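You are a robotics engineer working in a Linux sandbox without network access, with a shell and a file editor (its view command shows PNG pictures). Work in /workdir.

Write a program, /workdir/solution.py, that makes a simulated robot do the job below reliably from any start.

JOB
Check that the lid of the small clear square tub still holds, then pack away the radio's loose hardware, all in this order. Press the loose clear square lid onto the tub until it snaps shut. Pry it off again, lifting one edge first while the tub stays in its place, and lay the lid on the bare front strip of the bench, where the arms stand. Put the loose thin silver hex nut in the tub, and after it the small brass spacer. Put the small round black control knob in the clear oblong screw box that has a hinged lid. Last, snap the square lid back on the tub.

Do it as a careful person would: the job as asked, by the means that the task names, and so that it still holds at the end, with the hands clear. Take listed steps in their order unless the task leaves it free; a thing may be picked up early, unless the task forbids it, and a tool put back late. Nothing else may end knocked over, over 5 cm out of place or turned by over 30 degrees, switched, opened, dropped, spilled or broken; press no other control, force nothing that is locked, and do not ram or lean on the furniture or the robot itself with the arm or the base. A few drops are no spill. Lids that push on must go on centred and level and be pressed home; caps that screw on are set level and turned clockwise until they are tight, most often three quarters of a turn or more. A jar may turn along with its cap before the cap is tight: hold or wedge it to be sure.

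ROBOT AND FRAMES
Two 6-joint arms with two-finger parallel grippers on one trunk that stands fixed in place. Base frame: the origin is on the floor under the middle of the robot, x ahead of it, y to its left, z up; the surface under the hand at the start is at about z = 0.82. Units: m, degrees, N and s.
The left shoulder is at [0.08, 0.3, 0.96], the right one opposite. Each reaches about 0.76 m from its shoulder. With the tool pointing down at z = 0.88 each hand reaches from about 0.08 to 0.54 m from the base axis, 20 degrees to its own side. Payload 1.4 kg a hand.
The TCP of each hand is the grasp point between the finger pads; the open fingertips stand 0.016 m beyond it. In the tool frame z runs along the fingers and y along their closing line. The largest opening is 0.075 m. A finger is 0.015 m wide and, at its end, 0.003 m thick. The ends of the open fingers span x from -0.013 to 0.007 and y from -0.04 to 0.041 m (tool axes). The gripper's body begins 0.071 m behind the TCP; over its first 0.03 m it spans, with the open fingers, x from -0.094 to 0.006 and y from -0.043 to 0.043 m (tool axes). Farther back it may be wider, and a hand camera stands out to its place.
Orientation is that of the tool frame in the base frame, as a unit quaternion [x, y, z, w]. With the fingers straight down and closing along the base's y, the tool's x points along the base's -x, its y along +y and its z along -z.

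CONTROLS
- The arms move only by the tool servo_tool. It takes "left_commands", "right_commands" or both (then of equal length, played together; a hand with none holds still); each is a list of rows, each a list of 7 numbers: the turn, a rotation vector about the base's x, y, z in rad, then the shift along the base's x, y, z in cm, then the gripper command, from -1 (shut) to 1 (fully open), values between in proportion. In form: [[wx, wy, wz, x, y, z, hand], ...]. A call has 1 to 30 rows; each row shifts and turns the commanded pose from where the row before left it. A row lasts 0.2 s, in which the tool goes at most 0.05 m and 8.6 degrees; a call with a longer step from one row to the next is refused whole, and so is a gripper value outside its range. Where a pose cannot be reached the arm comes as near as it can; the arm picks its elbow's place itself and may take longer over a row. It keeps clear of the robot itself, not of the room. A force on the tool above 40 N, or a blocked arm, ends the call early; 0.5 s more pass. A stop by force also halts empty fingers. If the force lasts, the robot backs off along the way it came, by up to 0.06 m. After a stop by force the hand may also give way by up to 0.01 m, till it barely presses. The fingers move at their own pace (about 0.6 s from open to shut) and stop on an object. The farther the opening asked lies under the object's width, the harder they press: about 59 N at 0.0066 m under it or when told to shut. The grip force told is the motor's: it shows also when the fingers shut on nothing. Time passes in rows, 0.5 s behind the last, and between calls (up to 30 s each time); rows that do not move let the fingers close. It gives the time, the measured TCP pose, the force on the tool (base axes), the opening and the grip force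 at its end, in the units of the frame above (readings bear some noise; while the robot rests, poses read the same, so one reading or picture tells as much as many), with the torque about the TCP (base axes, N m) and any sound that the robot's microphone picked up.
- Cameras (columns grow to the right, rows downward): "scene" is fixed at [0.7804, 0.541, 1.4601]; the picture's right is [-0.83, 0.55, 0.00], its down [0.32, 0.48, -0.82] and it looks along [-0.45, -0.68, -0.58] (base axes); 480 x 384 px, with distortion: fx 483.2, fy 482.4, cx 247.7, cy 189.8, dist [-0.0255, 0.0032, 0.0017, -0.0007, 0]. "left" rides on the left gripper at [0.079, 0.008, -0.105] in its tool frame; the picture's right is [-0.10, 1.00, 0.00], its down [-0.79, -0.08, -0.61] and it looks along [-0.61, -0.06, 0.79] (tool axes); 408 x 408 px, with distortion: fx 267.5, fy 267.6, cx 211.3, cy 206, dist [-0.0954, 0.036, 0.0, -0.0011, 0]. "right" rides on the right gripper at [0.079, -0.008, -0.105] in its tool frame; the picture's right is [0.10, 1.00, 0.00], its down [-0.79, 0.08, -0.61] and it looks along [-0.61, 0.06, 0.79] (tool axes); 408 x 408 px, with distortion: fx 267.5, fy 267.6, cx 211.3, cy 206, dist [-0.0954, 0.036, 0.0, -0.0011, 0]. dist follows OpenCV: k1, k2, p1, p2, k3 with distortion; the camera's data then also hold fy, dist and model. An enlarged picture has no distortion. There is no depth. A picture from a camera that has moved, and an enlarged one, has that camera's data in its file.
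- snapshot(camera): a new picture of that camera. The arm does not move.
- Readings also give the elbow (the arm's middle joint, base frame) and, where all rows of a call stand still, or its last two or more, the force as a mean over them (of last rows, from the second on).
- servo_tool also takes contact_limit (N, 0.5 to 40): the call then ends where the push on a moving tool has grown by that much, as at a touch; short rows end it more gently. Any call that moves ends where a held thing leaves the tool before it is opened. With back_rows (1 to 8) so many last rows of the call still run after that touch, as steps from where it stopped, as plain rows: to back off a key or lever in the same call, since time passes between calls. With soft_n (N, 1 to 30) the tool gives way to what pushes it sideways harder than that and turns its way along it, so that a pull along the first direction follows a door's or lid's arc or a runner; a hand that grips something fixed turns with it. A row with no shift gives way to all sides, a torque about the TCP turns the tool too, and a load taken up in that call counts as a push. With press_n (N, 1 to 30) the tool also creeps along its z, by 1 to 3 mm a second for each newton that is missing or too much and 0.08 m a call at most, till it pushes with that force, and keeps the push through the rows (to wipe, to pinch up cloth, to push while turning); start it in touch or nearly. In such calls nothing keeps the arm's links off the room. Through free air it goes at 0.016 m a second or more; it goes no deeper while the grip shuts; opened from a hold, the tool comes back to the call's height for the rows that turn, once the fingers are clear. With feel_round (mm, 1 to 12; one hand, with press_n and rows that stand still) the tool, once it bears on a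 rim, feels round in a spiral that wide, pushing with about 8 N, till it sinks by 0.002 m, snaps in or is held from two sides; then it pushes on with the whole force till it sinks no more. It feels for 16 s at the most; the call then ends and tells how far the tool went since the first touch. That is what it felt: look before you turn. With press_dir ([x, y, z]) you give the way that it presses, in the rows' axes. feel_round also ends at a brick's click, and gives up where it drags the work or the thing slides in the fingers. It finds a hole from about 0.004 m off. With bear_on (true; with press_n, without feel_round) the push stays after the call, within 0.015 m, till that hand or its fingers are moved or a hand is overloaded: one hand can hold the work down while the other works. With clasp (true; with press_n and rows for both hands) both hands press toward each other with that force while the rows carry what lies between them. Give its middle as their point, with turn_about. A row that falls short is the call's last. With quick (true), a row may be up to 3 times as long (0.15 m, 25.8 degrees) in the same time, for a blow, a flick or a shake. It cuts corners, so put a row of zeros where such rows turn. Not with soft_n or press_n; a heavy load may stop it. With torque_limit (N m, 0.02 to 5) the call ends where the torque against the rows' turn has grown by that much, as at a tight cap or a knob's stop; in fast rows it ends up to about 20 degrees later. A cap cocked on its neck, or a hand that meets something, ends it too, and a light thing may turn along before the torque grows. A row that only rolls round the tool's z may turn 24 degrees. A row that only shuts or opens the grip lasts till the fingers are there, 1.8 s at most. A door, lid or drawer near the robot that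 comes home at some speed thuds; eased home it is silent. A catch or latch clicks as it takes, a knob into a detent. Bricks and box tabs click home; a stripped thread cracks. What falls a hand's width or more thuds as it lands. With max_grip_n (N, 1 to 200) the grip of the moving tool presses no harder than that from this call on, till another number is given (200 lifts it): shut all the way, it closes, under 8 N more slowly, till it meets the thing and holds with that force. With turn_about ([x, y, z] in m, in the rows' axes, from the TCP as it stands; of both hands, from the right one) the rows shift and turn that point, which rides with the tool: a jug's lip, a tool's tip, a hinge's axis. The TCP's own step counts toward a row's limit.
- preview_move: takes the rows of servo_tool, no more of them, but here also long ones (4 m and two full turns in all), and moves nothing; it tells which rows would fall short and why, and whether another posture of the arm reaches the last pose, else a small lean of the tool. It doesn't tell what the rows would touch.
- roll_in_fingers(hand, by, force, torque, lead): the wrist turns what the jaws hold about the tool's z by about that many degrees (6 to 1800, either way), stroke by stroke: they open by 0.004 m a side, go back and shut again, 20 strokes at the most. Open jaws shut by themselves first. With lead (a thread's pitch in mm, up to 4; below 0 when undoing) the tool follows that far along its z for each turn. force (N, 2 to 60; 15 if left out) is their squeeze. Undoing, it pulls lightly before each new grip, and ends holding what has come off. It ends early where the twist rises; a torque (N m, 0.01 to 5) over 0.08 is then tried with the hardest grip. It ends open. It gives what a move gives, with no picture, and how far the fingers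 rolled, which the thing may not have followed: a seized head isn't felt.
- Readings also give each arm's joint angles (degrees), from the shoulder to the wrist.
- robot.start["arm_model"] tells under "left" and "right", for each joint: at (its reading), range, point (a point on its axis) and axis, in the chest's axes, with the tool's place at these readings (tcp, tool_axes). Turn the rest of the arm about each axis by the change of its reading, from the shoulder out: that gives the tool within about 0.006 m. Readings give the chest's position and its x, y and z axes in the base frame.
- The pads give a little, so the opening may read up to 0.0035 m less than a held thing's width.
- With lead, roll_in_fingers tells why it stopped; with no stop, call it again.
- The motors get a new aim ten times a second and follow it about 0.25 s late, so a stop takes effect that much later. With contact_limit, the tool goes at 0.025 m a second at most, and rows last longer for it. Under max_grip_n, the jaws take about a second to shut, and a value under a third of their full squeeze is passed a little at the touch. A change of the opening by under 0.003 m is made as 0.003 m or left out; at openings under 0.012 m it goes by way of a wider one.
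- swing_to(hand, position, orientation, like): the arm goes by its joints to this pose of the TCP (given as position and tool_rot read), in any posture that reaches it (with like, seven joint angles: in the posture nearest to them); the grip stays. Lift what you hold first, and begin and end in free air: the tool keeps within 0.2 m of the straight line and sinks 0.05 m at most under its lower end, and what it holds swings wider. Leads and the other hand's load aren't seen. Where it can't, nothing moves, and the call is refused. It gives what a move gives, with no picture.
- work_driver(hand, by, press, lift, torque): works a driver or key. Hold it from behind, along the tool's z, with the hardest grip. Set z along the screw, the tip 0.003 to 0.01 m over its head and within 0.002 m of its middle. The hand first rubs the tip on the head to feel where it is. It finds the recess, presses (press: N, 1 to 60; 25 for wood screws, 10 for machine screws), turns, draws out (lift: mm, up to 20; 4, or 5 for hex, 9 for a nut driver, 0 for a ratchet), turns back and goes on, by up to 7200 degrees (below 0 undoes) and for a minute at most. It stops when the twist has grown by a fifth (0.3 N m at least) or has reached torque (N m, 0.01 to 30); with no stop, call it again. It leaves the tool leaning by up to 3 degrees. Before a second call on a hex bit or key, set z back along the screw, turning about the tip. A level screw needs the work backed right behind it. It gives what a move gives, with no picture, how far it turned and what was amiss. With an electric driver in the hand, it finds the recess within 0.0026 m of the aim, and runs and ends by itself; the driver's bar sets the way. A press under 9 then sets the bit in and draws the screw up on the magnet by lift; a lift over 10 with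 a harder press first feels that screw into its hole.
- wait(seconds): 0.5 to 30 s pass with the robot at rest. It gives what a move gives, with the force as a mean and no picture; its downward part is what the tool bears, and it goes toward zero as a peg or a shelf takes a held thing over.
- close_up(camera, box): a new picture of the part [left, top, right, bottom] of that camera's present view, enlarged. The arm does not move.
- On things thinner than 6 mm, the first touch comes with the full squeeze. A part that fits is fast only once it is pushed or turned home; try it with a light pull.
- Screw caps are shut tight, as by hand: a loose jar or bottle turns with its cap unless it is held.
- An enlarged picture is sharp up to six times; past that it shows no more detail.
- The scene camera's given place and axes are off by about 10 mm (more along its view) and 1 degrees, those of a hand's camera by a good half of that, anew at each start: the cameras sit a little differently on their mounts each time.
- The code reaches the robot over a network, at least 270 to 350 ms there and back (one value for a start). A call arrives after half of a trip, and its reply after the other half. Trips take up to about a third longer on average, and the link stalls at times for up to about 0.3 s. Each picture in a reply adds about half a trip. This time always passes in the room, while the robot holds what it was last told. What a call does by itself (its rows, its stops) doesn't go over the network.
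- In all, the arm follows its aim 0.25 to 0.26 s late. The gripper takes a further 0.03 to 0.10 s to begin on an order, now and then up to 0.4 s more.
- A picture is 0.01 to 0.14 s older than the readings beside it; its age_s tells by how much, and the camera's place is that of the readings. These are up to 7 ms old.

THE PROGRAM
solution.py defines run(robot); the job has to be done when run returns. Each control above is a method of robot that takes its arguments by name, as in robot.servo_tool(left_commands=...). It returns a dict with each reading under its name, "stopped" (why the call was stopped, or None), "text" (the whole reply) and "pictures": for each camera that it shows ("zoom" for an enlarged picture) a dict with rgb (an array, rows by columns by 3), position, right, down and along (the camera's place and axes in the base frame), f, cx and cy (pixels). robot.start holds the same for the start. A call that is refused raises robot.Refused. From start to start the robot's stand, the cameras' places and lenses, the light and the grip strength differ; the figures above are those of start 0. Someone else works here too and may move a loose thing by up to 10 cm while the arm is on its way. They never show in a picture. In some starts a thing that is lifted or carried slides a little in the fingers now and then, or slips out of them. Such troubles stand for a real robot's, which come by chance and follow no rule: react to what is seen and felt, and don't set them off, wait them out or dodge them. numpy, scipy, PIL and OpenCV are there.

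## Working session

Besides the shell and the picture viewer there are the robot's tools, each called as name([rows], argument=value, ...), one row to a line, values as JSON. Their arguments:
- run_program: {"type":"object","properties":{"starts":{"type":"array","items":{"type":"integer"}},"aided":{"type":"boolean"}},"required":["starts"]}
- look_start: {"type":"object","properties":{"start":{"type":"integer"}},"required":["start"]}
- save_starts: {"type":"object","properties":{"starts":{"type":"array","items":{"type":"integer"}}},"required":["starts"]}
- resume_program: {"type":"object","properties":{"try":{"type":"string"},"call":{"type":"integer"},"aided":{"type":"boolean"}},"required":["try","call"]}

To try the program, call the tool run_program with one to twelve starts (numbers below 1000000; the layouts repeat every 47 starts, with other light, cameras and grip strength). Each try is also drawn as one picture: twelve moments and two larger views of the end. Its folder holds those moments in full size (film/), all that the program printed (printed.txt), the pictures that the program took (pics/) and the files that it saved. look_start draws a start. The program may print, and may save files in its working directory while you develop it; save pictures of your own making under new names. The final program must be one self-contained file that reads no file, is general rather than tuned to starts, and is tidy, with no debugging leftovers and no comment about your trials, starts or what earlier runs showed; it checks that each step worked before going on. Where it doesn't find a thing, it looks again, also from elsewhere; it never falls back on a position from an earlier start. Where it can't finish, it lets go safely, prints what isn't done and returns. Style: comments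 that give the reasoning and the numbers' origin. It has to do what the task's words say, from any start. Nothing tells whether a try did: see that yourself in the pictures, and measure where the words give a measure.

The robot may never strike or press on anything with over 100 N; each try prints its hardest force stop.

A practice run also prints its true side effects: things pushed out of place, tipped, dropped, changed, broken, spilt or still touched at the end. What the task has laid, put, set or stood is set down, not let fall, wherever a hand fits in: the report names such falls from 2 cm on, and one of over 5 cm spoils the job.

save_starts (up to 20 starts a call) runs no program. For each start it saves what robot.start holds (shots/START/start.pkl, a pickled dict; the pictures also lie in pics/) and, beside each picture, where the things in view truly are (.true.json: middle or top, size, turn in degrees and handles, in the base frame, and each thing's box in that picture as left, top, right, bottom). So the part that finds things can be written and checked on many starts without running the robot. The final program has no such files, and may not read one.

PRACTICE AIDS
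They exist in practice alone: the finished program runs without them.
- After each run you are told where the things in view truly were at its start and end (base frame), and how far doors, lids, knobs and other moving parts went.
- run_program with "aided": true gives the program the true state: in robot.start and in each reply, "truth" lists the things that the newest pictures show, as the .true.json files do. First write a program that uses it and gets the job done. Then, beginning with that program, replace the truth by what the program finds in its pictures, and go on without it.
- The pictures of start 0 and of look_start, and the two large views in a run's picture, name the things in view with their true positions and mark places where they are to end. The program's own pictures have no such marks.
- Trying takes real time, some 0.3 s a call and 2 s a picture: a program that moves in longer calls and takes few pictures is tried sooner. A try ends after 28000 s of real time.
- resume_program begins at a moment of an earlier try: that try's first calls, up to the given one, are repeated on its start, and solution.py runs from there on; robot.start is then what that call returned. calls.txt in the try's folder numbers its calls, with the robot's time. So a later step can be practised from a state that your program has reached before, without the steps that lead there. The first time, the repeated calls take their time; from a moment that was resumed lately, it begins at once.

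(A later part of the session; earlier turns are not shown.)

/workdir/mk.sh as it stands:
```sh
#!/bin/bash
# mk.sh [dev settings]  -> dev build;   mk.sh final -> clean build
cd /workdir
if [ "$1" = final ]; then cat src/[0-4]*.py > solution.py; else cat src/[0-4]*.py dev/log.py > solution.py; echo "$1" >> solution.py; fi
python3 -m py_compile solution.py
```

View /workdir/m0.png

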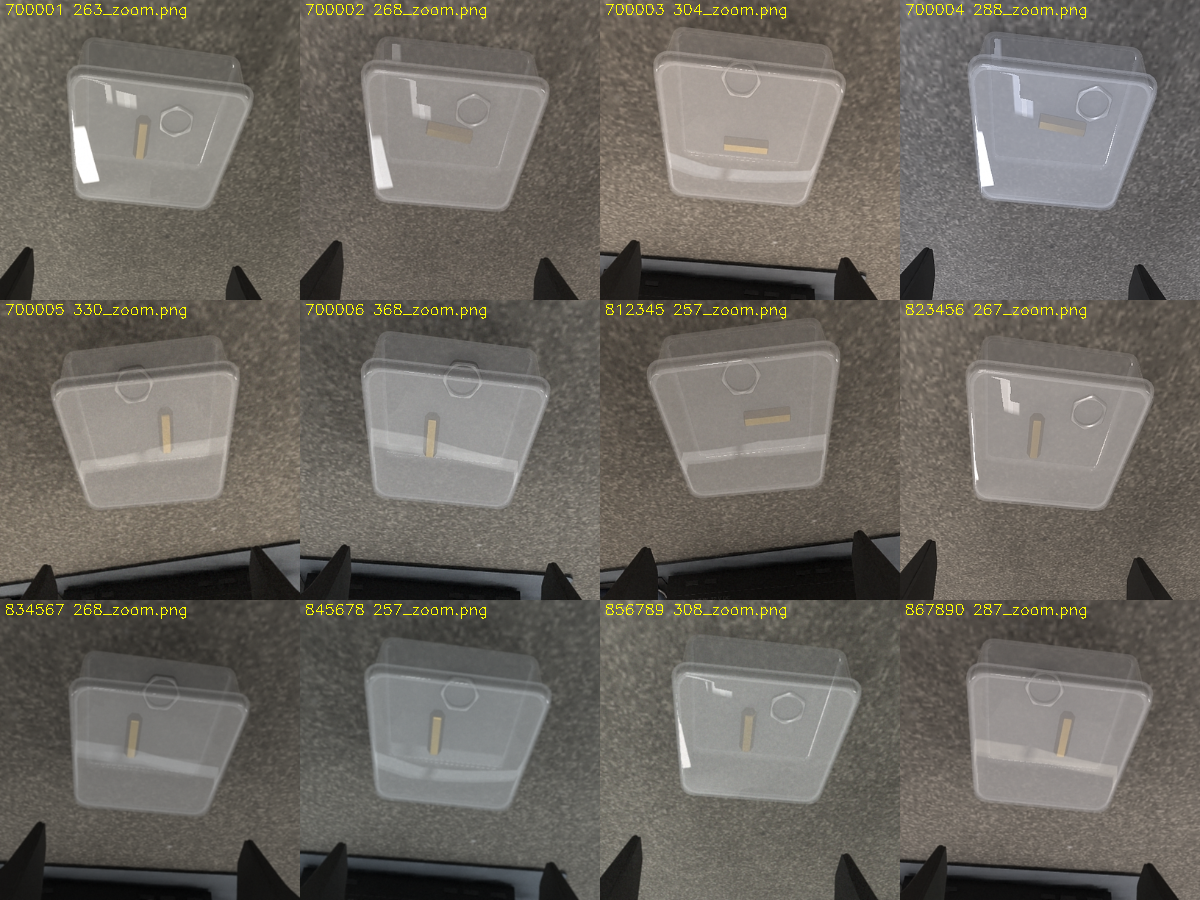

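View /workdir/runs/049_start700001/film.png

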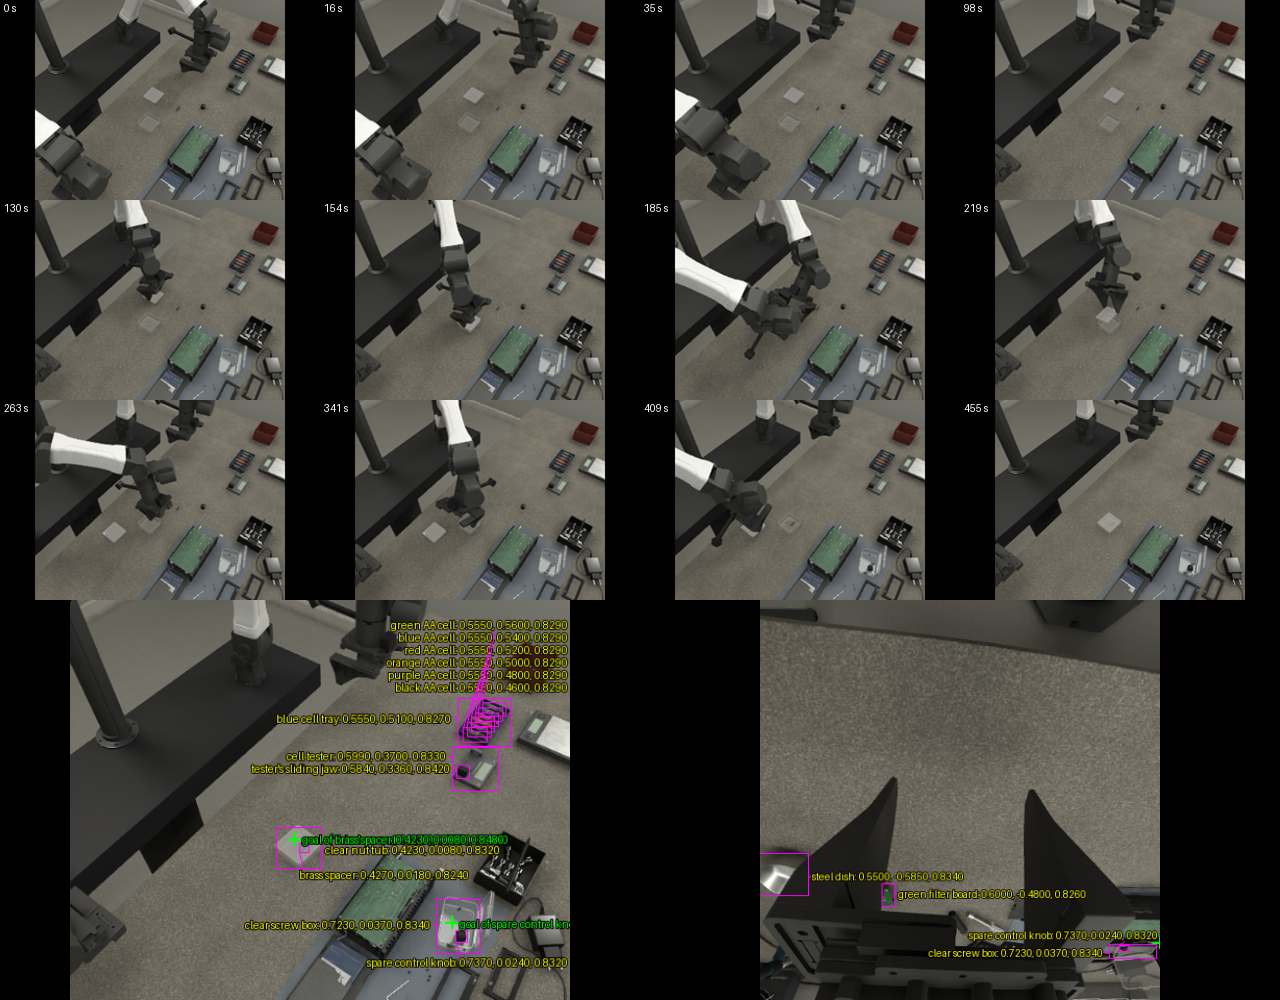

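```bash
cd /workdir && for s in 700001 700003 700004 700005 700006 856789 867890; do echo -n "$s: "; ls runs/049_start$s/pics/*.json | xargs -n1 basename | sed 's/.json//; s/_left/L/; s/_right/R/; s/_zoom/z/; s/_scene/S/' | tail -n +22 | tr '\n' ' '; echo; done
```

```text
700001: 045S 046z 047z 049z 050z 054L 055z 067L 068z 071L 072z 090L 091z 094L 095z 097L 100R 101z 103R 130L 134z 139R 140z 151R 153z 161R 162z 164R 165z 170L 171z 182L 183z 191L 192z 193L 194z 198L 199z 209z 218z 221R 222z 234R 235z 237R 238z 262R 263z 
700003: 045S 046z 047z 049z 050z 054L 055z 070L 071z 073L 074z 103L 104z 106L 107z 128L 129z 131L 132z 134L 137R 138z 140R 169L 173z 178R 179z 191R 192z 200R 201z 202R 203z 208L 209z 221L 222z 229L 230z 231L 232z 236L 237z 246z 256z 260R 261z 270R 271z 273R 274z 303R 304z 
700004: 046S 047z 048z 050z 051z 055R 056z 073R 074z 076R 078z 100R 101z 106L 107z 110L 113R 114z 116R 150L 154z 157z 160R 161z 171R 172z 180R 181z 182R 183z 188L 189z 202L 203z 211L 212z 213L 214z 218L 219z 229z 239z 242R 243z 253R 254z 256R 257z 287R 288z 
700005: 045S 046z 047z 049z 050z 054L 055z 071L 072z 074L 075z 099L 100z 103L 104z 124L 125z 129L 130z 153L 154z 157L 158z 160L 162R 163z 165R 191L 196z 198z 202R 203z 216R 217z 224R 226z 227R 228z 232L 233z 247L 248z 257L 258z 259L 260z 264L 265z 274z 286z 289L 290z 299L 300z 303L 304z 329L 330z 
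700006: 046S 047z 048z 050z 051z 055L 056z 073L 074z 077L 078z 102L 103z 106L 107z 109L 110z 115L 124R 125z 135R 136z 139R 140z 166R 167z 169R 170z 191R 192z 196L 197z 199L 201R 202z 204R 230L 234z 239R 240z 253R 254z 263R 264z 265R 266z 272L 273z 284L 285z 295L 296z 297L 298z 302L 303z 317z 325z 329R 330z 344R 345z 347R 348z 367R 368z 
856789: 045S 046z 047z 049z 050z 054R 055z 068R 069z 071R 072z 100R 101z 104R 105z 123R 124z 128L 129z 131L 134R 135z 137R 163L 168z 170z 174R 175z 186R 187z 195R 196z 197R 198z 203L 204z 213L 214z 223L 224z 225L 226z 227z 230z 231z 232z 233z 234z 235z 236z 237z 239R 240z 245L 246z 257z 267z 270R 271z 281R 282z 284R 285z 307R 308z 
867890: 045S 046z 047z 049z 050z 054L 055z 066L 067z 070L 071z 086L 087z 090L 091z 108L 109z 112L 113z 115L 117R 118z 121R 152L 156z 161R 162z 172R 173z 183R 184z 185R 186z 191L 192z 205L 206z 216L 217z 218L 219z 223L 224z 236z 244z 247R 248z 257R 258z 261R 262z 264R 265z 286R 287z 
```

```bash
cd /workdir && ./mk.sh "STOP=2"
```

```text
(no output)
```

run_program(starts=[700003,700005,700006,867890], aided=true)

```text
start 700003: the program ran to its end; ended at 177 s after 83 calls; force stops 0; side effects: none; picture: runs/050_start700003/film.png
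truly, at the start (base frame, m): clear nut tub middle [0.42, -0.04, 0.832], turned -90.0 degrees; thin hex nut middle [0.445, -0.22, 0.821], turned -90.0 degrees; brass spacer middle [0.465, 0.08, 0.823], turned -90.0 degrees; spare control knob middle [0.54, 0.14, 0.827], turned -90.0 degrees; clear screw box middle [0.723, -0.014, 0.834], turned -72.0 degrees; tester's sliding jaw middle [0.584, 0.286, 0.842], slid to -0.0 (shut 0.0, open 0.006); cell tester middle [0.599, 0.32, 0.833], turned -90.0 degrees; battery pack middle [0.605, -0.207, 0.829], turned -89.0 degrees; clear tub lid middle [0.35, 0.08, 0.822], turned -90.0 degrees; back cover middle [0.61, -0.216, 0.824], turned -89.0 degrees; precision screwdriver middle [0.685, -0.316, 0.825], turned -131.0 degrees; small hex driver middle [0.693, -0.372, 0.826], turned -154.0 degrees; green filter board middle [0.6, -0.53, 0.826], turned -82.0 degrees; open radio middle [0.61, -0.044, 0.845], turned -90.0 degrees; silver hex key middle [0.703, -0.157, 0.822], turned 71.0 degrees; silicone work mat middle [0.668, -0.108, 0.822], turned -87.0 degrees
truly, at the end (base frame, m): clear nut tub middle [0.419, -0.039, 0.832], turned -91.0 degrees; brass spacer middle [0.465, 0.08, 0.823], turned -90.0 degrees; spare control knob middle [0.54, 0.14, 0.827], turned -90.0 degrees; clear screw box middle [0.723, -0.014, 0.834], turned -72.0 degrees; tester's sliding jaw middle [0.584, 0.286, 0.842], slid to -0.0 (shut 0.0, open 0.006); clear tub lid middle [0.419, -0.039, 0.843], turned -91.0 degrees; battery pack middle [0.605, -0.207, 0.829], turned -89.0 degrees; back cover middle [0.61, -0.216, 0.824], turned -89.0 degrees; green filter board middle [0.6, -0.53, 0.826], turned -82.0 degrees; steel dish middle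 [0.55, -0.635, 0.834], turned -90.0 degrees; small hex driver middle [0.693, -0.372, 0.826], turned -154.0 degrees; precision screwdriver middle [0.685, -0.316, 0.825], turned -131.0 degrees
truly, parts that move: tester's sliding jaw slides from 0 (shut) to 6 (open) mm: -0 at the start, -0 to -0 on the way, -0 at the end; clear screw box lid turns from 0 (shut) to 175 (open) degrees: 95 at the start, 95 to 95 on the way, 95 at the end
#83 177s ALL DONE real 424

start 700005: the program ran to its end; ended at 187 s after 90 calls; force stops 0; side effects: none; picture: runs/050_start700005/film.png
truly, at the start (base frame, m): clear nut tub middle [0.42, -0.04, 0.832], turned -90.0 degrees; thin hex nut middle [0.445, -0.22, 0.821], turned -90.0 degrees; brass spacer middle [0.465, 0.08, 0.823], turned -90.0 degrees; spare control knob middle [0.54, 0.14, 0.827], turned -90.0 degrees; clear screw box middle [0.723, -0.014, 0.834], turned -72.0 degrees; tester's sliding jaw middle [0.584, 0.286, 0.842], slid to -0.0 (shut 0.0, open 0.006); cell tester middle [0.599, 0.32, 0.833], turned -90.0 degrees; orange AA cell middle [0.555, 0.45, 0.829], turned -2.0 degrees; clear tub lid middle [0.35, 0.08, 0.822], turned -90.0 degrees; blue cell tray middle [0.555, 0.46, 0.827], turned -90.0 degrees; battery pack middle [0.605, -0.207, 0.829], turned -89.0 degrees; back cover middle [0.61, -0.216, 0.824], turned -89.0 degrees; red AA cell middle [0.555, 0.47, 0.829], turned 2.0 degrees; blue AA cell middle [0.555, 0.49, 0.829], turned 0.0 degrees; precision screwdriver middle [0.685, -0.316, 0.825], turned -131.0 degrees; small hex driver middle [0.693, -0.372, 0.826], turned -154.0 degrees
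truly, at the end (base frame, m): clear nut tub middle [0.418, -0.039, 0.832], turned -89.0 degrees; brass spacer middle [0.465, 0.08, 0.823], turned -90.0 degrees; spare control knob middle [0.54, 0.14, 0.827], turned -90.0 degrees; clear screw box middle [0.723, -0.014, 0.834], turned -72.0 degrees; tester's sliding jaw middle [0.584, 0.286, 0.842], slid to -0.0 (shut 0.0, open 0.006); cell tester middle [0.599, 0.32, 0.833], turned -90.0 degrees; clear tub lid middle [0.418, -0.039, 0.843], turned -89.0 degrees; battery pack middle [0.605, -0.207, 0.829], turned -89.0 degrees; back cover middle [0.61, -0.216, 0.824], turned -89.0 degrees; green filter board middle [0.6, -0.53, 0.826], turned -82.0 degrees; steel dish middle [0.55, -0.635, 0.834], turned -90.0 degrees; small hex driver middle [0.693, -0.372, 0.826], turned -154.0 degrees; precision screwdriver middle [0.685, -0.316, 0.825], turned -131.0 degrees
truly, parts that move: tester's sliding jaw slides from 0 (shut) to 6 (open) mm: -0 at the start, -0 to -0 on the way, -0 at the end; scale's tare key slides from 0 (shut) to 2 (open) mm: -0 at the start, -0 to -0 on the way, -0 at the end
#90 187s ALL DONE real 418

start 700006: the program ran to its end; ended at 277 s after 147 calls; force stops 0; side effects: none; picture: runs/050_start700006/film.png
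truly, at the start (base frame, m): clear nut tub middle [0.47, -0.04, 0.832], turned -90.0 degrees; thin hex nut middle [0.495, -0.22, 0.821], turned -90.0 degrees; brass spacer middle [0.515, 0.08, 0.823], turned -90.0 degrees; spare control knob middle [0.59, 0.14, 0.827], turned -90.0 degrees; clear screw box middle [0.773, -0.014, 0.834], turned -72.0 degrees; clear tub lid middle [0.4, 0.08, 0.822], turned -90.0 degrees; black AA cell middle [0.605, 0.41, 0.829], turned 2.0 degrees; tester's sliding jaw middle [0.634, 0.286, 0.842], slid to -0.0 (shut 0.0, open 0.006); purple AA cell middle [0.605, 0.43, 0.829], turned 0.0 degrees; cell tester middle [0.649, 0.32, 0.833], turned -90.0 degrees; orange AA cell middle [0.605, 0.45, 0.829], turned -2.0 degrees; blue cell tray middle [0.605, 0.46, 0.827], turned -90.0 degrees; red AA cell middle [0.605, 0.47, 0.829], turned 2.0 degrees; battery pack middle [0.655, -0.207, 0.829], turned -89.0 degrees; blue AA cell middle [0.605, 0.49, 0.829], turned 0.0 degrees; back cover middle [0.66, -0.216, 0.824], turned -89.0 degrees
truly, at the end (base frame, m): clear nut tub middle [0.468, -0.038, 0.832], turned -91.0 degrees; thin hex nut middle [0.495, -0.22, 0.821], turned -90.0 degrees; brass spacer middle [0.515, 0.08, 0.823], turned -90.0 degrees; spare control knob middle [0.59, 0.14, 0.827], turned -90.0 degrees; clear screw box middle [0.773, -0.014, 0.834], turned -72.0 degrees; black AA cell middle [0.605, 0.41, 0.829], turned 2.0 degrees; purple AA cell middle [0.605, 0.43, 0.829], turned 0.0 degrees; orange AA cell middle [0.605, 0.45, 0.829], turned -2.0 degrees; blue cell tray middle [0.605, 0.46, 0.827], turned -90.0 degrees; red AA cell middle [0.605, 0.47, 0.829], turned 2.0 degrees; blue AA cell middle [0.605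, 0.49, 0.829], turned 0.0 degrees; tester's sliding jaw middle [0.634, 0.286, 0.842], slid to -0.0 (shut 0.0, open 0.006); green AA cell middle [0.605, 0.51, 0.829], turned -2.0 degrees; cell tester middle [0.649, 0.32, 0.833], turned -90.0 degrees; clear tub lid middle [0.468, -0.038, 0.843], turned -90.0 degrees; battery pack middle [0.655, -0.207, 0.829], turned -89.0 degrees
truly, parts that move: tester's sliding jaw slides from 0 (shut) to 6 (open) mm: -0 at the start, -0 to -0 on the way, -0 at the end; clear screw box lid turns from 0 (shut) to 175 (open) degrees: 95 at the start, 95 to 95 on the way, 95 at the end
Trouble while trying to snap the lid on the tub: the lid sits askew in the fingers.
#147 276s ALL DONE real 752

start 867890: the program ran to its end; ended at 193 s after 92 calls; force stops 0; side effects: none; picture: runs/050_start867890/film.png
truly, at the start (base frame, m): clear nut tub middle [0.47, -0.04, 0.832], turned -90.0 degrees; thin hex nut middle [0.495, -0.22, 0.821], turned -90.0 degrees; brass spacer middle [0.515, 0.08, 0.823], turned -90.0 degrees; spare control knob middle [0.59, 0.14, 0.827], turned -90.0 degrees; clear screw box middle [0.773, -0.014, 0.834], turned -72.0 degrees; clear tub lid middle [0.4, 0.08, 0.822], turned -90.0 degrees; tester's sliding jaw middle [0.634, 0.286, 0.842], slid to -0.0 (shut 0.0, open 0.006); black AA cell middle [0.605, 0.41, 0.829], turned 2.0 degrees; purple AA cell middle [0.605, 0.43, 0.829], turned 0.0 degrees; cell tester middle [0.649, 0.32, 0.833], turned -90.0 degrees; orange AA cell middle [0.605, 0.45, 0.829], turned -2.0 degrees; blue cell tray middle [0.605, 0.46, 0.827], turned -90.0 degrees; red AA cell middle [0.605, 0.47, 0.829], turned 2.0 degrees; battery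 pack middle [0.655, -0.207, 0.829], turned -89.0 degrees; back cover middle [0.66, -0.216, 0.824], turned -89.0 degrees; blue AA cell middle [0.605, 0.49, 0.829], turned 0.0 degrees
truly, at the end (base frame, m): clear nut tub middle [0.469, -0.04, 0.832], turned -90.0 degrees; thin hex nut middle [0.495, -0.22, 0.821], turned -90.0 degrees; brass spacer middle [0.515, 0.08, 0.823], turned -90.0 degrees; spare control knob middle [0.59, 0.14, 0.827], turned -90.0 degrees; clear screw box middle [0.773, -0.014, 0.834], turned -72.0 degrees; black AA cell middle [0.605, 0.41, 0.829], turned 2.0 degrees; purple AA cell middle [0.605, 0.43, 0.829], turned 0.0 degrees; orange AA cell middle [0.605, 0.45, 0.829], turned -2.0 degrees; blue cell tray middle [0.605, 0.46, 0.827], turned -90.0 degrees; red AA cell middle [0.605, 0.47, 0.829], turned 2.0 degrees; blue AA cell middle [0.605, 0.49, 0.829], turned 0.0 degrees; tester's sliding jaw middle [0.634, 0.286, 0.842], slid to -0.0 (shut 0.0, open 0.006); green AA cell middle [0.605, 0.51, 0.829], turned -2.0 degrees; cell tester middle [0.649, 0.32, 0.833], turned -90.0 degrees; clear tub lid middle [0.469, -0.04, 0.843], turned -90.0 degrees; battery pack middle [0.655, -0.207, 0.829], turned -89.0 degrees
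truly, parts that move: tester's sliding jaw slides from 0 (shut) to 6 (open) mm: -0 at the start, -0 to -0 on the way, -0 at the end; clear screw box lid turns from 0 (shut) to 175 (open) degrees: 95 at the start, 95 to 95 on the way, 95 at the end
#92 193s ALL DONE real 460
```

```bash
cd /workdir && ./mk.sh final && cmp solution.py /tmp/solution_049.py && echo same && wc solution.py && ls runs | tail -20
```

```text
same
 1710 11350 89225 solution.py
048_start13
048_start23
048_start315
048_start577215
049_start700001
049_start700002
049_start700003
049_start700004
049_start700005
049_start700006
049_start812345
049_start823456
049_start834567
049_start845678
049_start856789
049_start867890
050_start700003
050_start700005
050_start700006
050_start867890
```

```bash
cd /workdir && for s in 700003 700005 700006 867890; do echo "=== $s"; cat runs/050_start$s/printed.txt | head -20; wc runs/050_start$s/log.txt; done
```

```text
=== 700003
#83 177s ALL DONE real 424
  32  514 2800 runs/050_start700003/log.txt
=== 700005
#90 187s ALL DONE real 418
  32  520 2793 runs/050_start700005/log.txt
=== 700006
Trouble while trying to snap the lid on the tub: the lid sits askew in the fingers.
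#147 276s ALL DONE real 752
  56  974 5170 runs/050_start700006/log.txt
=== 867890
#92 193s ALL DONE real 460
  33  539 2850 runs/050_start867890/log.txt
```

```bash
cd /workdir && for s in 700003 700005 700006 867890; do echo "=== $s"; cat runs/050_start$s/log.txt; done
```

```text
=== 700003
#0 0s === STEP 0 look over the bench real 0
   #33 66s at r [396.6 -97.4 947.6] h0 l10 tip110.8 miss [-3.4  2.6 -2.4] [0.  0.  0.3]
   rescale 1.0010 12
   #38 71s see tub ok 0.95 [418.4 -39.  844. ] y0.2 rise-0.1 [true [420. -40. 832.] y-90.0 t0 z[0.82, 0.844]]
   #38 71s see lid ok 0.97 [348.1  80.8 824.5] y0.1 rise-0.7 [true [350.  80. 822.] y-90.0 t0 z[0.82, 0.824]]
   #38 71s see nut ok 0.98 [ 443.7 -218.8  822. ] y0.5 rise0.0 [true [ 445. -220.  821.] y-90.0 t0 z[0.82, 0.822]]
   #38 71s see spacer ok 0.91 [463.   80.8 823. ] y90.0 rise0.0 [true [465.  80. 823.] y-90.0 t0 z[0.82, 0.826]]
   #38 71s see knob ok 0.86 [537.5 140.5 827. ] y0.0 rise0.0 [true [540. 140. 827.] y-90.0 t0 z[0.82, 0.834]]
   #41 71s see screw box ok 0.96 [722.3 -12.7 846. ] y108.7 rise0.8 [true [723. -14. 834.] y-72.0 t0 z[0.821, 0.846]]
   front 0.2506164705556015
#41 71s === STEP 1 snap the lid on the tub real 265
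   #41 71s grip plan lid left (0, 25, 0.063)
   #43 122s at l [360.4  82.7 882.4] h-0 l25 tip45.3 miss [1.  1.9 0.3] [ 0.2  0.1 -0.3]
   #45 122s see lid ok 1.00 [348.4  81.1 824.5] y-0.0 rise0.0 [true [350.  80. 822.] y-90.0 t0 z[0.82, 0.824]]
   #48 127s at l [344.4  79.4 861.6] h0 l25 tip24.5 miss [-0.3 -1.7  0.5] [-0.6 -0.2  0.1]
   #49 128s settle l True [ 1.   0.7 -0.4] [ 0.  -0.1  0.2]
   #51 132s grip 0 gap 62.2 l [345.   81.6 836.5] h-0 l25 tip-0.6 F [-2.7  2.2  3.9]
   #53 136s at l [431.3 -39.1 885.9] h-0 l26 tip48.9 miss [ 1.2 -0.1  0.4] [-0.1 -0.4 -0.2]
   #55 136s see tub ok 0.74 [418.4 -38.7 844. ] y0.2 rise-0.0 [true [420. -40. 832.] y-90.0 t0 z[0.82, 0.844]]
   #58 139s lid in hand moved [-0.1  0.1 -0.3] [-0.5 -0.1 -0.9] est [417.4 -38.4 852.2] [true [420. -40. 854.] y-90.0 t1 z[0.852, 0.857]]
   #66 152s settle l True [-0.3 -0.1 -0.1] [-0.1 -0.2 -0.2]
   #68 154s settle l True [0.3 0.2 0.7] [-0.3 -0.4 -0.1]
   #69 156s push l [413.1 -35.9 855.8] h-1 l25 tip18.8 F[-1.2  1.9  5.5] T[ 0.3  0.1 -0.1] g62.2 
   #70 157s push l [412.  -36.5 855.3] h-1 l25 tip18.2 F[-1.   0.6  8.2] T[-0.1 -0.5 -0.3] g62.2 
   #71 158s push l [411.4 -36.  854.3] h-1 l25 tip17.3 F[ 1.1 -0.9 11.5] T[-0.1  0.   0.1] g62.2 
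   #72 160s HEARD snap
   #72 160s push l [409.9 -35.7 852. ] h-1 l24 tip15.0 F[-2.9  3.4 14.9] T[ 0.  -0.6 -0.3] g62.2 
   #73 161s push l [409.7 -34.4 850.9] h-1 l24 tip13.9 F[ 1.1 -0.8 19.3] T[-0.3 -1.   0.5] g62.2 
   #74 163s push l [413.6 -36.2 856.6] h-1 l25 tip19.6 F[-5.8  7.5 -1.8] T[-0.5 -0.5 -0.1] g62.2 [true [419. -39. 833.] y-91.0 t0 z[0.82, 0.845]] [true [419. -39. 843.] y-91.0 t0 z[0.841, 0.846]]
   #76 163s release lid est [417.  -36.  842.7] [true [419. -39. 843.] y-91.0 t0 z[0.841, 0.846]]
   #80 168s see shut tub ok 0.87 [415.8 -37.8 845.2] y-1.1 rise-2.7 [true [419. -39. 843.] y-91.0 t0 z[0.841, 0.845]]
#83 177s ALL DONE real 424
=== 700005
#0 0s === STEP 0 look over the bench real 0
   #33 67s at l [400.8  99.1 951.5] h-0 l10 tip114.7 miss [ 0.8 -0.9  1.4] [ 0.1  0.3 -0.2]
   rescale 0.9963 12
   #38 72s see tub ok 0.87 [422.8 -45.8 844. ] y0.0 rise-0.5 [true [420. -40. 832.] y-90.0 t0 z[0.82, 0.844]]
   #38 72s see lid ok 0.97 [352.1  73.9 824.5] y0.2 rise-1.7 [true [350.  80. 822.] y-90.0 t0 z[0.82, 0.824]]
   #38 72s see nut ok 0.98 [ 448.1 -225.7  822. ] y0.5 rise0.0 [true [ 445. -220.  821.] y-90.0 t0 z[0.82, 0.822]]
   #38 72s see spacer ok 0.91 [467.4  73.3 823. ] y90.0 rise0.0 [true [465.  80. 823.] y-90.0 t0 z[0.82, 0.826]]
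   #38 72s see knob ok 0.88 [541.8 133.8 827. ] y0.0 rise0.0 [true [540. 140. 827.] y-90.0 t0 z[0.82, 0.834]]
   #41 72s see screw box ok 0.95 [726.3 -19.4 846. ] y108.5 rise2.0 [true [723. -14. 834.] y-72.0 t0 z[0.821, 0.846]]
   front 0.25387241735726396
#41 72s === STEP 1 snap the lid on the tub real 245
   #41 72s grip plan lid left (0, 25, 0.063)
   #43 123s at l [361.1  74.3 880.9] h0 l25 tip43.9 miss [-2.4  0.4 -1.1] [-0.2  0.4 -0.1]
   #45 123s see lid ok 0.99 [352.5  73.9 824.5] y0.0 rise-0.1 [true [350.  80. 822.] y-90.0 t0 z[0.82, 0.824]]
   #48 128s at l [349.1  73.1 863. ] h0 l25 tip26.0 miss [ 0.3 -0.8  1.9] [-0.3 -0.5  0.4]
   #52 133s settle l True [ 0.5 -0.4 -1.4] [ 0.1 -0.  -0.3]
   #54 137s grip 0 gap 62.1 l [350.3  73.2 836.1] h0 l25 tip-0.9 F [-2.3  1.2  5.2]
   #56 141s at l [435.6 -45.7 884.9] h-0 l26 tip47.9 miss [ 0.1  0.  -0.2] [-0.2 -0.2 -0.2]
   #58 141s see tub ok 0.70 [422.6 -45.9 844. ] y0.0 rise-0.2 [true [420. -40. 832.] y-90.0 t0 z[0.82, 0.844]]
   #61 144s lid in hand moved [0.5 0.1 0.2] [ 0.9 -0.3  0.7] est [421.  -46.  853.2] [true [419. -40. 856.] y-90.0 t0 z[0.853, 0.858]]
   #69 158s settle l True [ 0.4  0.1 -1.2] [0.4 0.4 0.2]
   #75 164s settle l True [ 0.3 -0.5 -0.2] [0.2 0.2 0.1]
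   #76 165s push l [419.9 -46.4 858.4] h1 l24 tip21.3 F[ 0.9 -0.4  4.7] T[-1.1 -0.1  0.7] g62.1 
   #77 167s push l [417.8 -45.8 855.5] h1 l24 tip18.4 F[-3.3  4.6  7. ] T[-1.7 -0.7  0.4] g62.1 
   #78 168s push l [417.4 -45.7 854.7] h1 l24 tip17.6 F[-0.6  1.8 11.6] T[-1.5 -0.7  0. ] g62.1 
   #79 170s HEARD snap
   #79 170s push l [417.1 -45.6 853.4] h1 l24 tip16.4 F[-2.   3.2 12.9] T[-2.4 -2.   0.1] g62.1 
   #80 171s push l [416.  -46.2 852.7] h1 l24 tip15.7 F[ 1.  -1.  19.5] T[-3.2 -1.6 -0.6] g62.1 
   #81 174s push l [418.2 -46.  857. ] h2 l24 tip19.9 F[-3.1  4.8 -1.5] T[-0.7 -0.2 -0.4] g62.1 [true [418. -39. 833.] y-89.0 t1 z[0.82, 0.846]] [true [418. -39. 844.] y-89.0 t1 z[0.841, 0.847]]
   #83 174s release lid est [419.7 -45.7 842.7] [true [418. -39. 844.] y-89.0 t1 z[0.841, 0.847]]
   #87 178s see shut tub ok 0.92 [420.2 -45.  845.2] y1.1 rise-0.8 [true [418. -39. 843.] y-89.0 t0 z[0.841, 0.845]]
#90 187s ALL DONE real 418
=== 700006
#0 0s === STEP 0 look over the bench real 0
   #33 68s at r [ 482.3 -109.9  950.8] h0 l22 tip113.7 miss [2.3 0.1 0.8] [-0.1  0.   0.1]
   rescale 0.9871 12
   #38 74s see tub ok 0.93 [472.7 -36.9 844. ] y1.2 rise-0.1 [true [470. -40. 832.] y-90.0 t0 z[0.82, 0.844]]
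   #38 74s see lid ok 1.00 [400.3  81.7 824.5] y1.1 rise-0.8 [true [400.  80. 822.] y-90.0 t0 z[0.82, 0.824]]
   #38 74s see nut ok 0.97 [ 502.  -215.9  822. ] y2.4 rise0.0 [true [ 495. -220.  821.] y-90.0 t0 z[0.82, 0.822]]
   #38 74s see spacer ok 0.91 [515.2  83.6 823. ] y90.0 rise0.0 [true [515.  80. 823.] y-90.0 t0 z[0.82, 0.826]]
   #38 74s see knob ok 0.85 [587.3 144.9 827. ] y0.0 rise0.0 [true [590. 140. 827.] y-90.0 t0 z[0.82, 0.834]]
   #41 74s see screw box ok 0.62 [775.7  -3.9 846. ] y109.5 rise1.8 [true [773. -14. 834.] y-72.0 t0 z[0.821, 0.846]]
   front 0.2942339461345472
#41 74s === STEP 1 snap the lid on the tub real 281
   #41 74s grip plan lid left (0, 25, 0.063)
   #43 126s at l [414.8  84.  880.3] h1 l25 tip43.2 miss [ 3.2  2.  -1.8] [ 0.1 -0.2 -0.2]
   #45 126s see lid ok 1.00 [400.2  81.9 824.5] y1.2 rise-0.3 [true [400.  80. 822.] y-90.0 t0 z[0.82, 0.824]]
   #48 131s at l [397.3  82.  862.1] h1 l25 tip25.1 miss [0.8 0.1 1.1] [-0.   0.1 -0.1]
   #51 135s settle l True [-0.7 -0.4 -1.2] [ 0.  -0.2  0.1]
   #53 139s grip 0 gap 62.1 l [397.3  81.5 836.8] h1 l26 tip-0.2 F [-1.2  0.4  4.6]
   #55 143s at l [483.9 -37.9 889.8] h1 l26 tip52.8 miss [-0.9 -1.4  4. ] [ 0.1 -0.4  0. ]
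   #57 143s see tub ok 0.77 [472.9 -36.6 844. ] y1.3 rise-0.2 [true [470. -40. 832.] y-90.0 t0 z[0.82, 0.844]]
   #60 146s lid in hand moved [-0.3  0.2 -0.5] [-1.2  0.  -0.6] est [471.5 -35.  852.4] [true [470. -38. 855.] y-90.0 t1 z[0.852, 0.857]]
   #63 154s settle l True [-0.4  0.5 -0.5] [ 0.   0.3 -0.2]
   #68 160s settle l True [ 0.1 -0.4  0.2] [-0.1  0.1 -0. ]
   #69 161s push l [468.7 -36.3 857.8] h-0 l25 tip20.8 F[ 3.4 -3.2  6.4] T[ 1.6  0.7 -0.2] g62.1 
   #70 163s push l [467.9 -36.5 856.5] h-0 l25 tip19.5 F[ 3.  -3.2  9. ] T[2.8 0.2 0. ] g62.1 
   #71 164s push l [466.4 -35.7 854.3] h-0 l25 tip17.3 F[-3.9  2.9  9.3] T[ 2.  -0.3  0.1] g62.1 
   #72 166s push l [465.4 -35.5 852.5] h-0 l24 tip15.5 F[-3.3  2.5 13.3] T[ 3.3 -0.7  0. ] g62.1 
   #73 167s push l [460.7 -35.7 850.9] h-0 l24 tip13.8 F[-1.3 -3.5 24.3] T[5.6 2.2 1.9] g62.1 
   #74 169s push l [458.7 -34.4 848. ] h-1 l24 tip10.9 F[ 0.5 -5.6 23.5] T[7.2 0.1 1.3] g62.1 
   #75 171s push l [466.2 -34.4 859.2] h-0 l25 tip22.2 F[ 5.7 -6.8  2.7] T[2.1 0.7 0.1] g62.1 [true [468. -38. 832.] y-91.0 t0 z[0.82, 0.844]] [true [466. -40. 846.] y-91.0 t1 z[0.843, 0.849]]
   #78 174s at l [486.5 -36.5 886.8] h0 l26 tip49.8 miss [ 1.7 -0.   1.5] [-0.6 -0.3  0.1]
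   #80 174s see tub ok 0.83 [471.2 -35.  844. ] y0.3 rise-0.2 [true [468. -38. 832.] y-91.0 t0 z[0.82, 0.844]]
   #83 177s LID FIT FAILED [0. 0. 0.] [0. 0. 0.] est [471.2 -31.2 850.9] [true [469. -35. 853.] y-92.0 t1 z[0.85, 0.856]]
   #86 183s LID FIT FAILED [0. 0. 0.] [0. 0. 0.] est [471.3 -34.5 866.6] [true [469. -38. 869.] y-92.0 t2 z[0.865, 0.872]]
Trouble while trying to snap the lid on the tub: the lid sits askew in the fingers.
   #89 193s at l [ 375.6 -117.7  850.4] h-1 l26 tip13.4 miss [-0.6  2.2 -2.6] [ 0.1  0.  -0.2]
   #92 196s release lid est [ 380.3 -118.9  822.5] [true [ 377. -120.  823.] y-92.0 t1 z[0.82, 0.826]]
   #96 207s grip plan lid right (0, 25, 0.063)
   #98 212s at r [ 390.5 -118.9  879.6] h0 l24 tip42.6 miss [-1.1 -0.1 -2.4] [-0.1  0.6  0. ]
   #100 212s see lid ok 0.97 [ 381.6 -118.9  824.5] y89.0 rise-0.0 [true [ 377. -120.  822.] y-92.0 t0 z[0.82, 0.824]]
   #103 217s at r [ 377.6 -118.6  860.7] h-1 l25 tip23.7 miss [-0.3  0.2 -0.3] [ 0.2  0.1 -0.1]
   #107 222s settle r True [-0.8 -0.2 -0.8] [-0.2  0.2 -0.1]
   #109 225s grip 0 gap 62.1 r [ 379.7 -119.5  836.6] h-1 l25 tip-0.4 F [-2.9 -0.4  5.2]
   #111 230s at r [485.7 -35.3 887.6] h-0 l25 tip50.5 miss [ 1.4 -0.3  1.9] [ 0.2 -0.1 -0.4]
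   #113 230s see tub ok 0.76 [471.4 -34.9 844. ] y0.4 rise-0.1 [true [468. -38. 832.] y-91.0 t0 z[0.82, 0.844]]
   #116 233s lid in hand moved [ 0.  -0.1  0.2] [ 0.4 -0.2  0.4] est [470.6 -35.1 852.7] [true [468. -38. 855.] y-91.0 t1 z[0.852, 0.858]]
   #127 249s settle r True [0.4 0.1 0.4] [ 0.2 -0.3 -0. ]
   #133 256s settle r True [0.  0.4 0.2] [ 0.2 -0.4  0.1]
   #134 257s push r [468.  -35.8 857.2] h1 l25 tip20.1 F[-0.7  1.3  5.5] T[-0.2 -0.1  0.2] g62.1 
   #135 259s push r [467.5 -35.8 856.7] h1 l25 tip19.7 F[3.4 2.5 9.5] T[ 0.2 -0.1 -0.1] g62.1 
   #136 260s HEARD snap
   #136 260s push r [467.9 -36.9 854.9] h1 l25 tip17.8 F[-5.3 -3.7 11.4] T[-0.3 -1.2 -0.1] g62.1 
   #137 262s push r [467.  -36.3 854.6] h1 l25 tip17.6 F[ 0.   0.9 16.7] T[-0.3 -0.9  0. ] g62.1 
   #138 264s push r [468.8 -35.2 857. ] h1 l25 tip20.0 F[-2.7 -1.2 -0.2] T[ 0.2 -0.7 -0.2] g62.1 [true [468. -38. 832.] y-91.0 t0 z[0.82, 0.844]] [true [468. -38. 843.] y-90.0 t0 z[0.84, 0.845]]
   #140 264s release lid est [470.8 -35.3 842.5] [true [468. -38. 843.] y-90.0 t0 z[0.84, 0.845]]
   #144 268s see shut tub ok 0.92 [470.4 -34.4 845.2] y0.9 rise-0.7 [true [468. -38. 843.] y-90.0 t0 z[0.841, 0.845]]
#147 276s ALL DONE real 752
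=== 867890
#0 0s === STEP 0 look over the bench real 0
   #9 11s move l 2 [   1.7 -170.9    1.7] miss [ 1.9 -0.7 -0.3] F [ 3.2 -1.6  1.3]
   #34 70s at r [ 478.2 -109.2  949.6] h0 l22 tip112.5 miss [-1.8  0.8 -0.3] [0.1 0.1 0.4]
   rescale 0.9856 12
   #39 75s see tub ok 0.92 [473. -37. 844.] y1.1 rise-0.3 [true [470. -40. 832.] y-90.0 t0 z[0.82, 0.844]]
   #39 75s see lid ok 1.00 [400.9  81.7 824.5] y1.0 rise-1.1 [true [400.  80. 822.] y-90.0 t0 z[0.82, 0.824]]
   #39 75s see nut ok 0.97 [ 501.6 -216.3  822. ] y-0.8 rise0.0 [true [ 495. -220.  821.] y-90.0 t0 z[0.82, 0.822]]
   #39 75s see spacer ok 0.89 [516.   83.1 823. ] y91.7 rise0.0 [true [515.  80. 823.] y-90.0 t0 z[0.82, 0.826]]
   #39 75s see knob ok 0.86 [588.5 144.4 827. ] y0.0 rise0.0 [true [590. 140. 827.] y-90.0 t0 z[0.82, 0.834]]
   #42 75s see screw box ok 0.74 [776.1  -5.  846. ] y109.2 rise1.4 [true [773. -14. 834.] y-72.0 t0 z[0.821, 0.846]]
   front 0.2953092480629144
#42 75s === STEP 1 snap the lid on the tub real 281
   #42 75s grip plan lid left (0, 25, 0.063)
   #45 129s move l 2 [ 118.7 -273.7  -67.8] miss [ 0.3  1.2 -2.6] F [ 4.7 -4.6  0.1]
   #45 129s at l [412.5  83.1 879.4] h1 l25 tip42.4 miss [ 0.3  1.2 -2.6] [0.  0.3 0. ]
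   #47 129s see lid ok 1.00 [400.9  81.9 824.5] y1.0 rise-0.3 [true [400.  80. 822.] y-90.0 t0 z[0.82, 0.824]]
   #50 134s at l [397.4  81.2 861.2] h1 l25 tip24.2 miss [ 0.2 -0.7  0.2] [-0.1 -0.2  0.1]
   #53 138s settle l True [ 0.3  0.2 -1.4] [0.  0.2 0. ]
   #55 142s grip 0 gap 62.3 l [397.9  81.1 835.4] h1 l25 tip-1.6 F [-0.8  1.4  3.8]
   #57 146s at l [485.3 -35.6 886.6] h1 l25 tip49.6 miss [0.3 1.2 2.2] [ 0.  -0.1  0. ]
   #59 146s see tub ok 0.77 [473.1 -36.8 844. ] y1.0 rise-0.2 [true [470. -40. 832.] y-90.0 t0 z[0.82, 0.844]]
   #62 149s lid in hand moved [ 2.2  0.2 -0.8] [ 0.2 -0.2  0. ] est [469.2 -35.5 850.3] [true [467. -39. 853.] y-90.0 t1 z[0.85, 0.855]]
   #74 167s settle l True [-0.2  0.2  0.6] [0.1 0.3 0.1]
   #78 171s settle l True [ 0.1  0.3 -0.5] [0.2 0.2 0. ]
   #79 173s push l [470.2 -35.9 855.8] h1 l24 tip18.7 F[0.5 0.5 4.7] T[-0.1 -0.2 -0.4] g62.3 
   #80 174s push l [468.4 -34.4 852.3] h1 l24 tip15.2 F[-5.5  5.1  4.6] T[-0.3 -0.3 -0.8] g62.3 
   #81 176s HEARD snap
   #81 176s push l [467.8 -33.5 849.8] h1 l24 tip12.8 F[-5.8  3.7  9.8] T[-1.7 -1.9  0.2] g62.3 
   #82 177s push l [466.4 -34.  848.6] h1 l23 tip11.5 F[-1.9  1.6 13.4] T[-1.3 -1.6 -0.3] g62.3 
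   #83 179s push l [471.9 -35.  855.2] h1 l24 tip18.1 F[-5.3  3.9 -1.3] T[ 0.2 -0.8  0.3] g62.3 [true [469. -40. 833.] y-90.0 t0 z[0.821, 0.845]] [true [469. -40. 844.] y-90.0 t0 z[0.841, 0.846]]
   #85 179s release lid est [472.4 -34.7 841.8] [true [469. -40. 844.] y-90.0 t0 z[0.841, 0.846]]
   #89 183s see shut tub ok 0.97 [471.9 -36.5 845.2] y0.9 rise-0.8 [true [469. -40. 843.] y-90.0 t0 z[0.841, 0.845]]
#92 193s ALL DONE real 460
```

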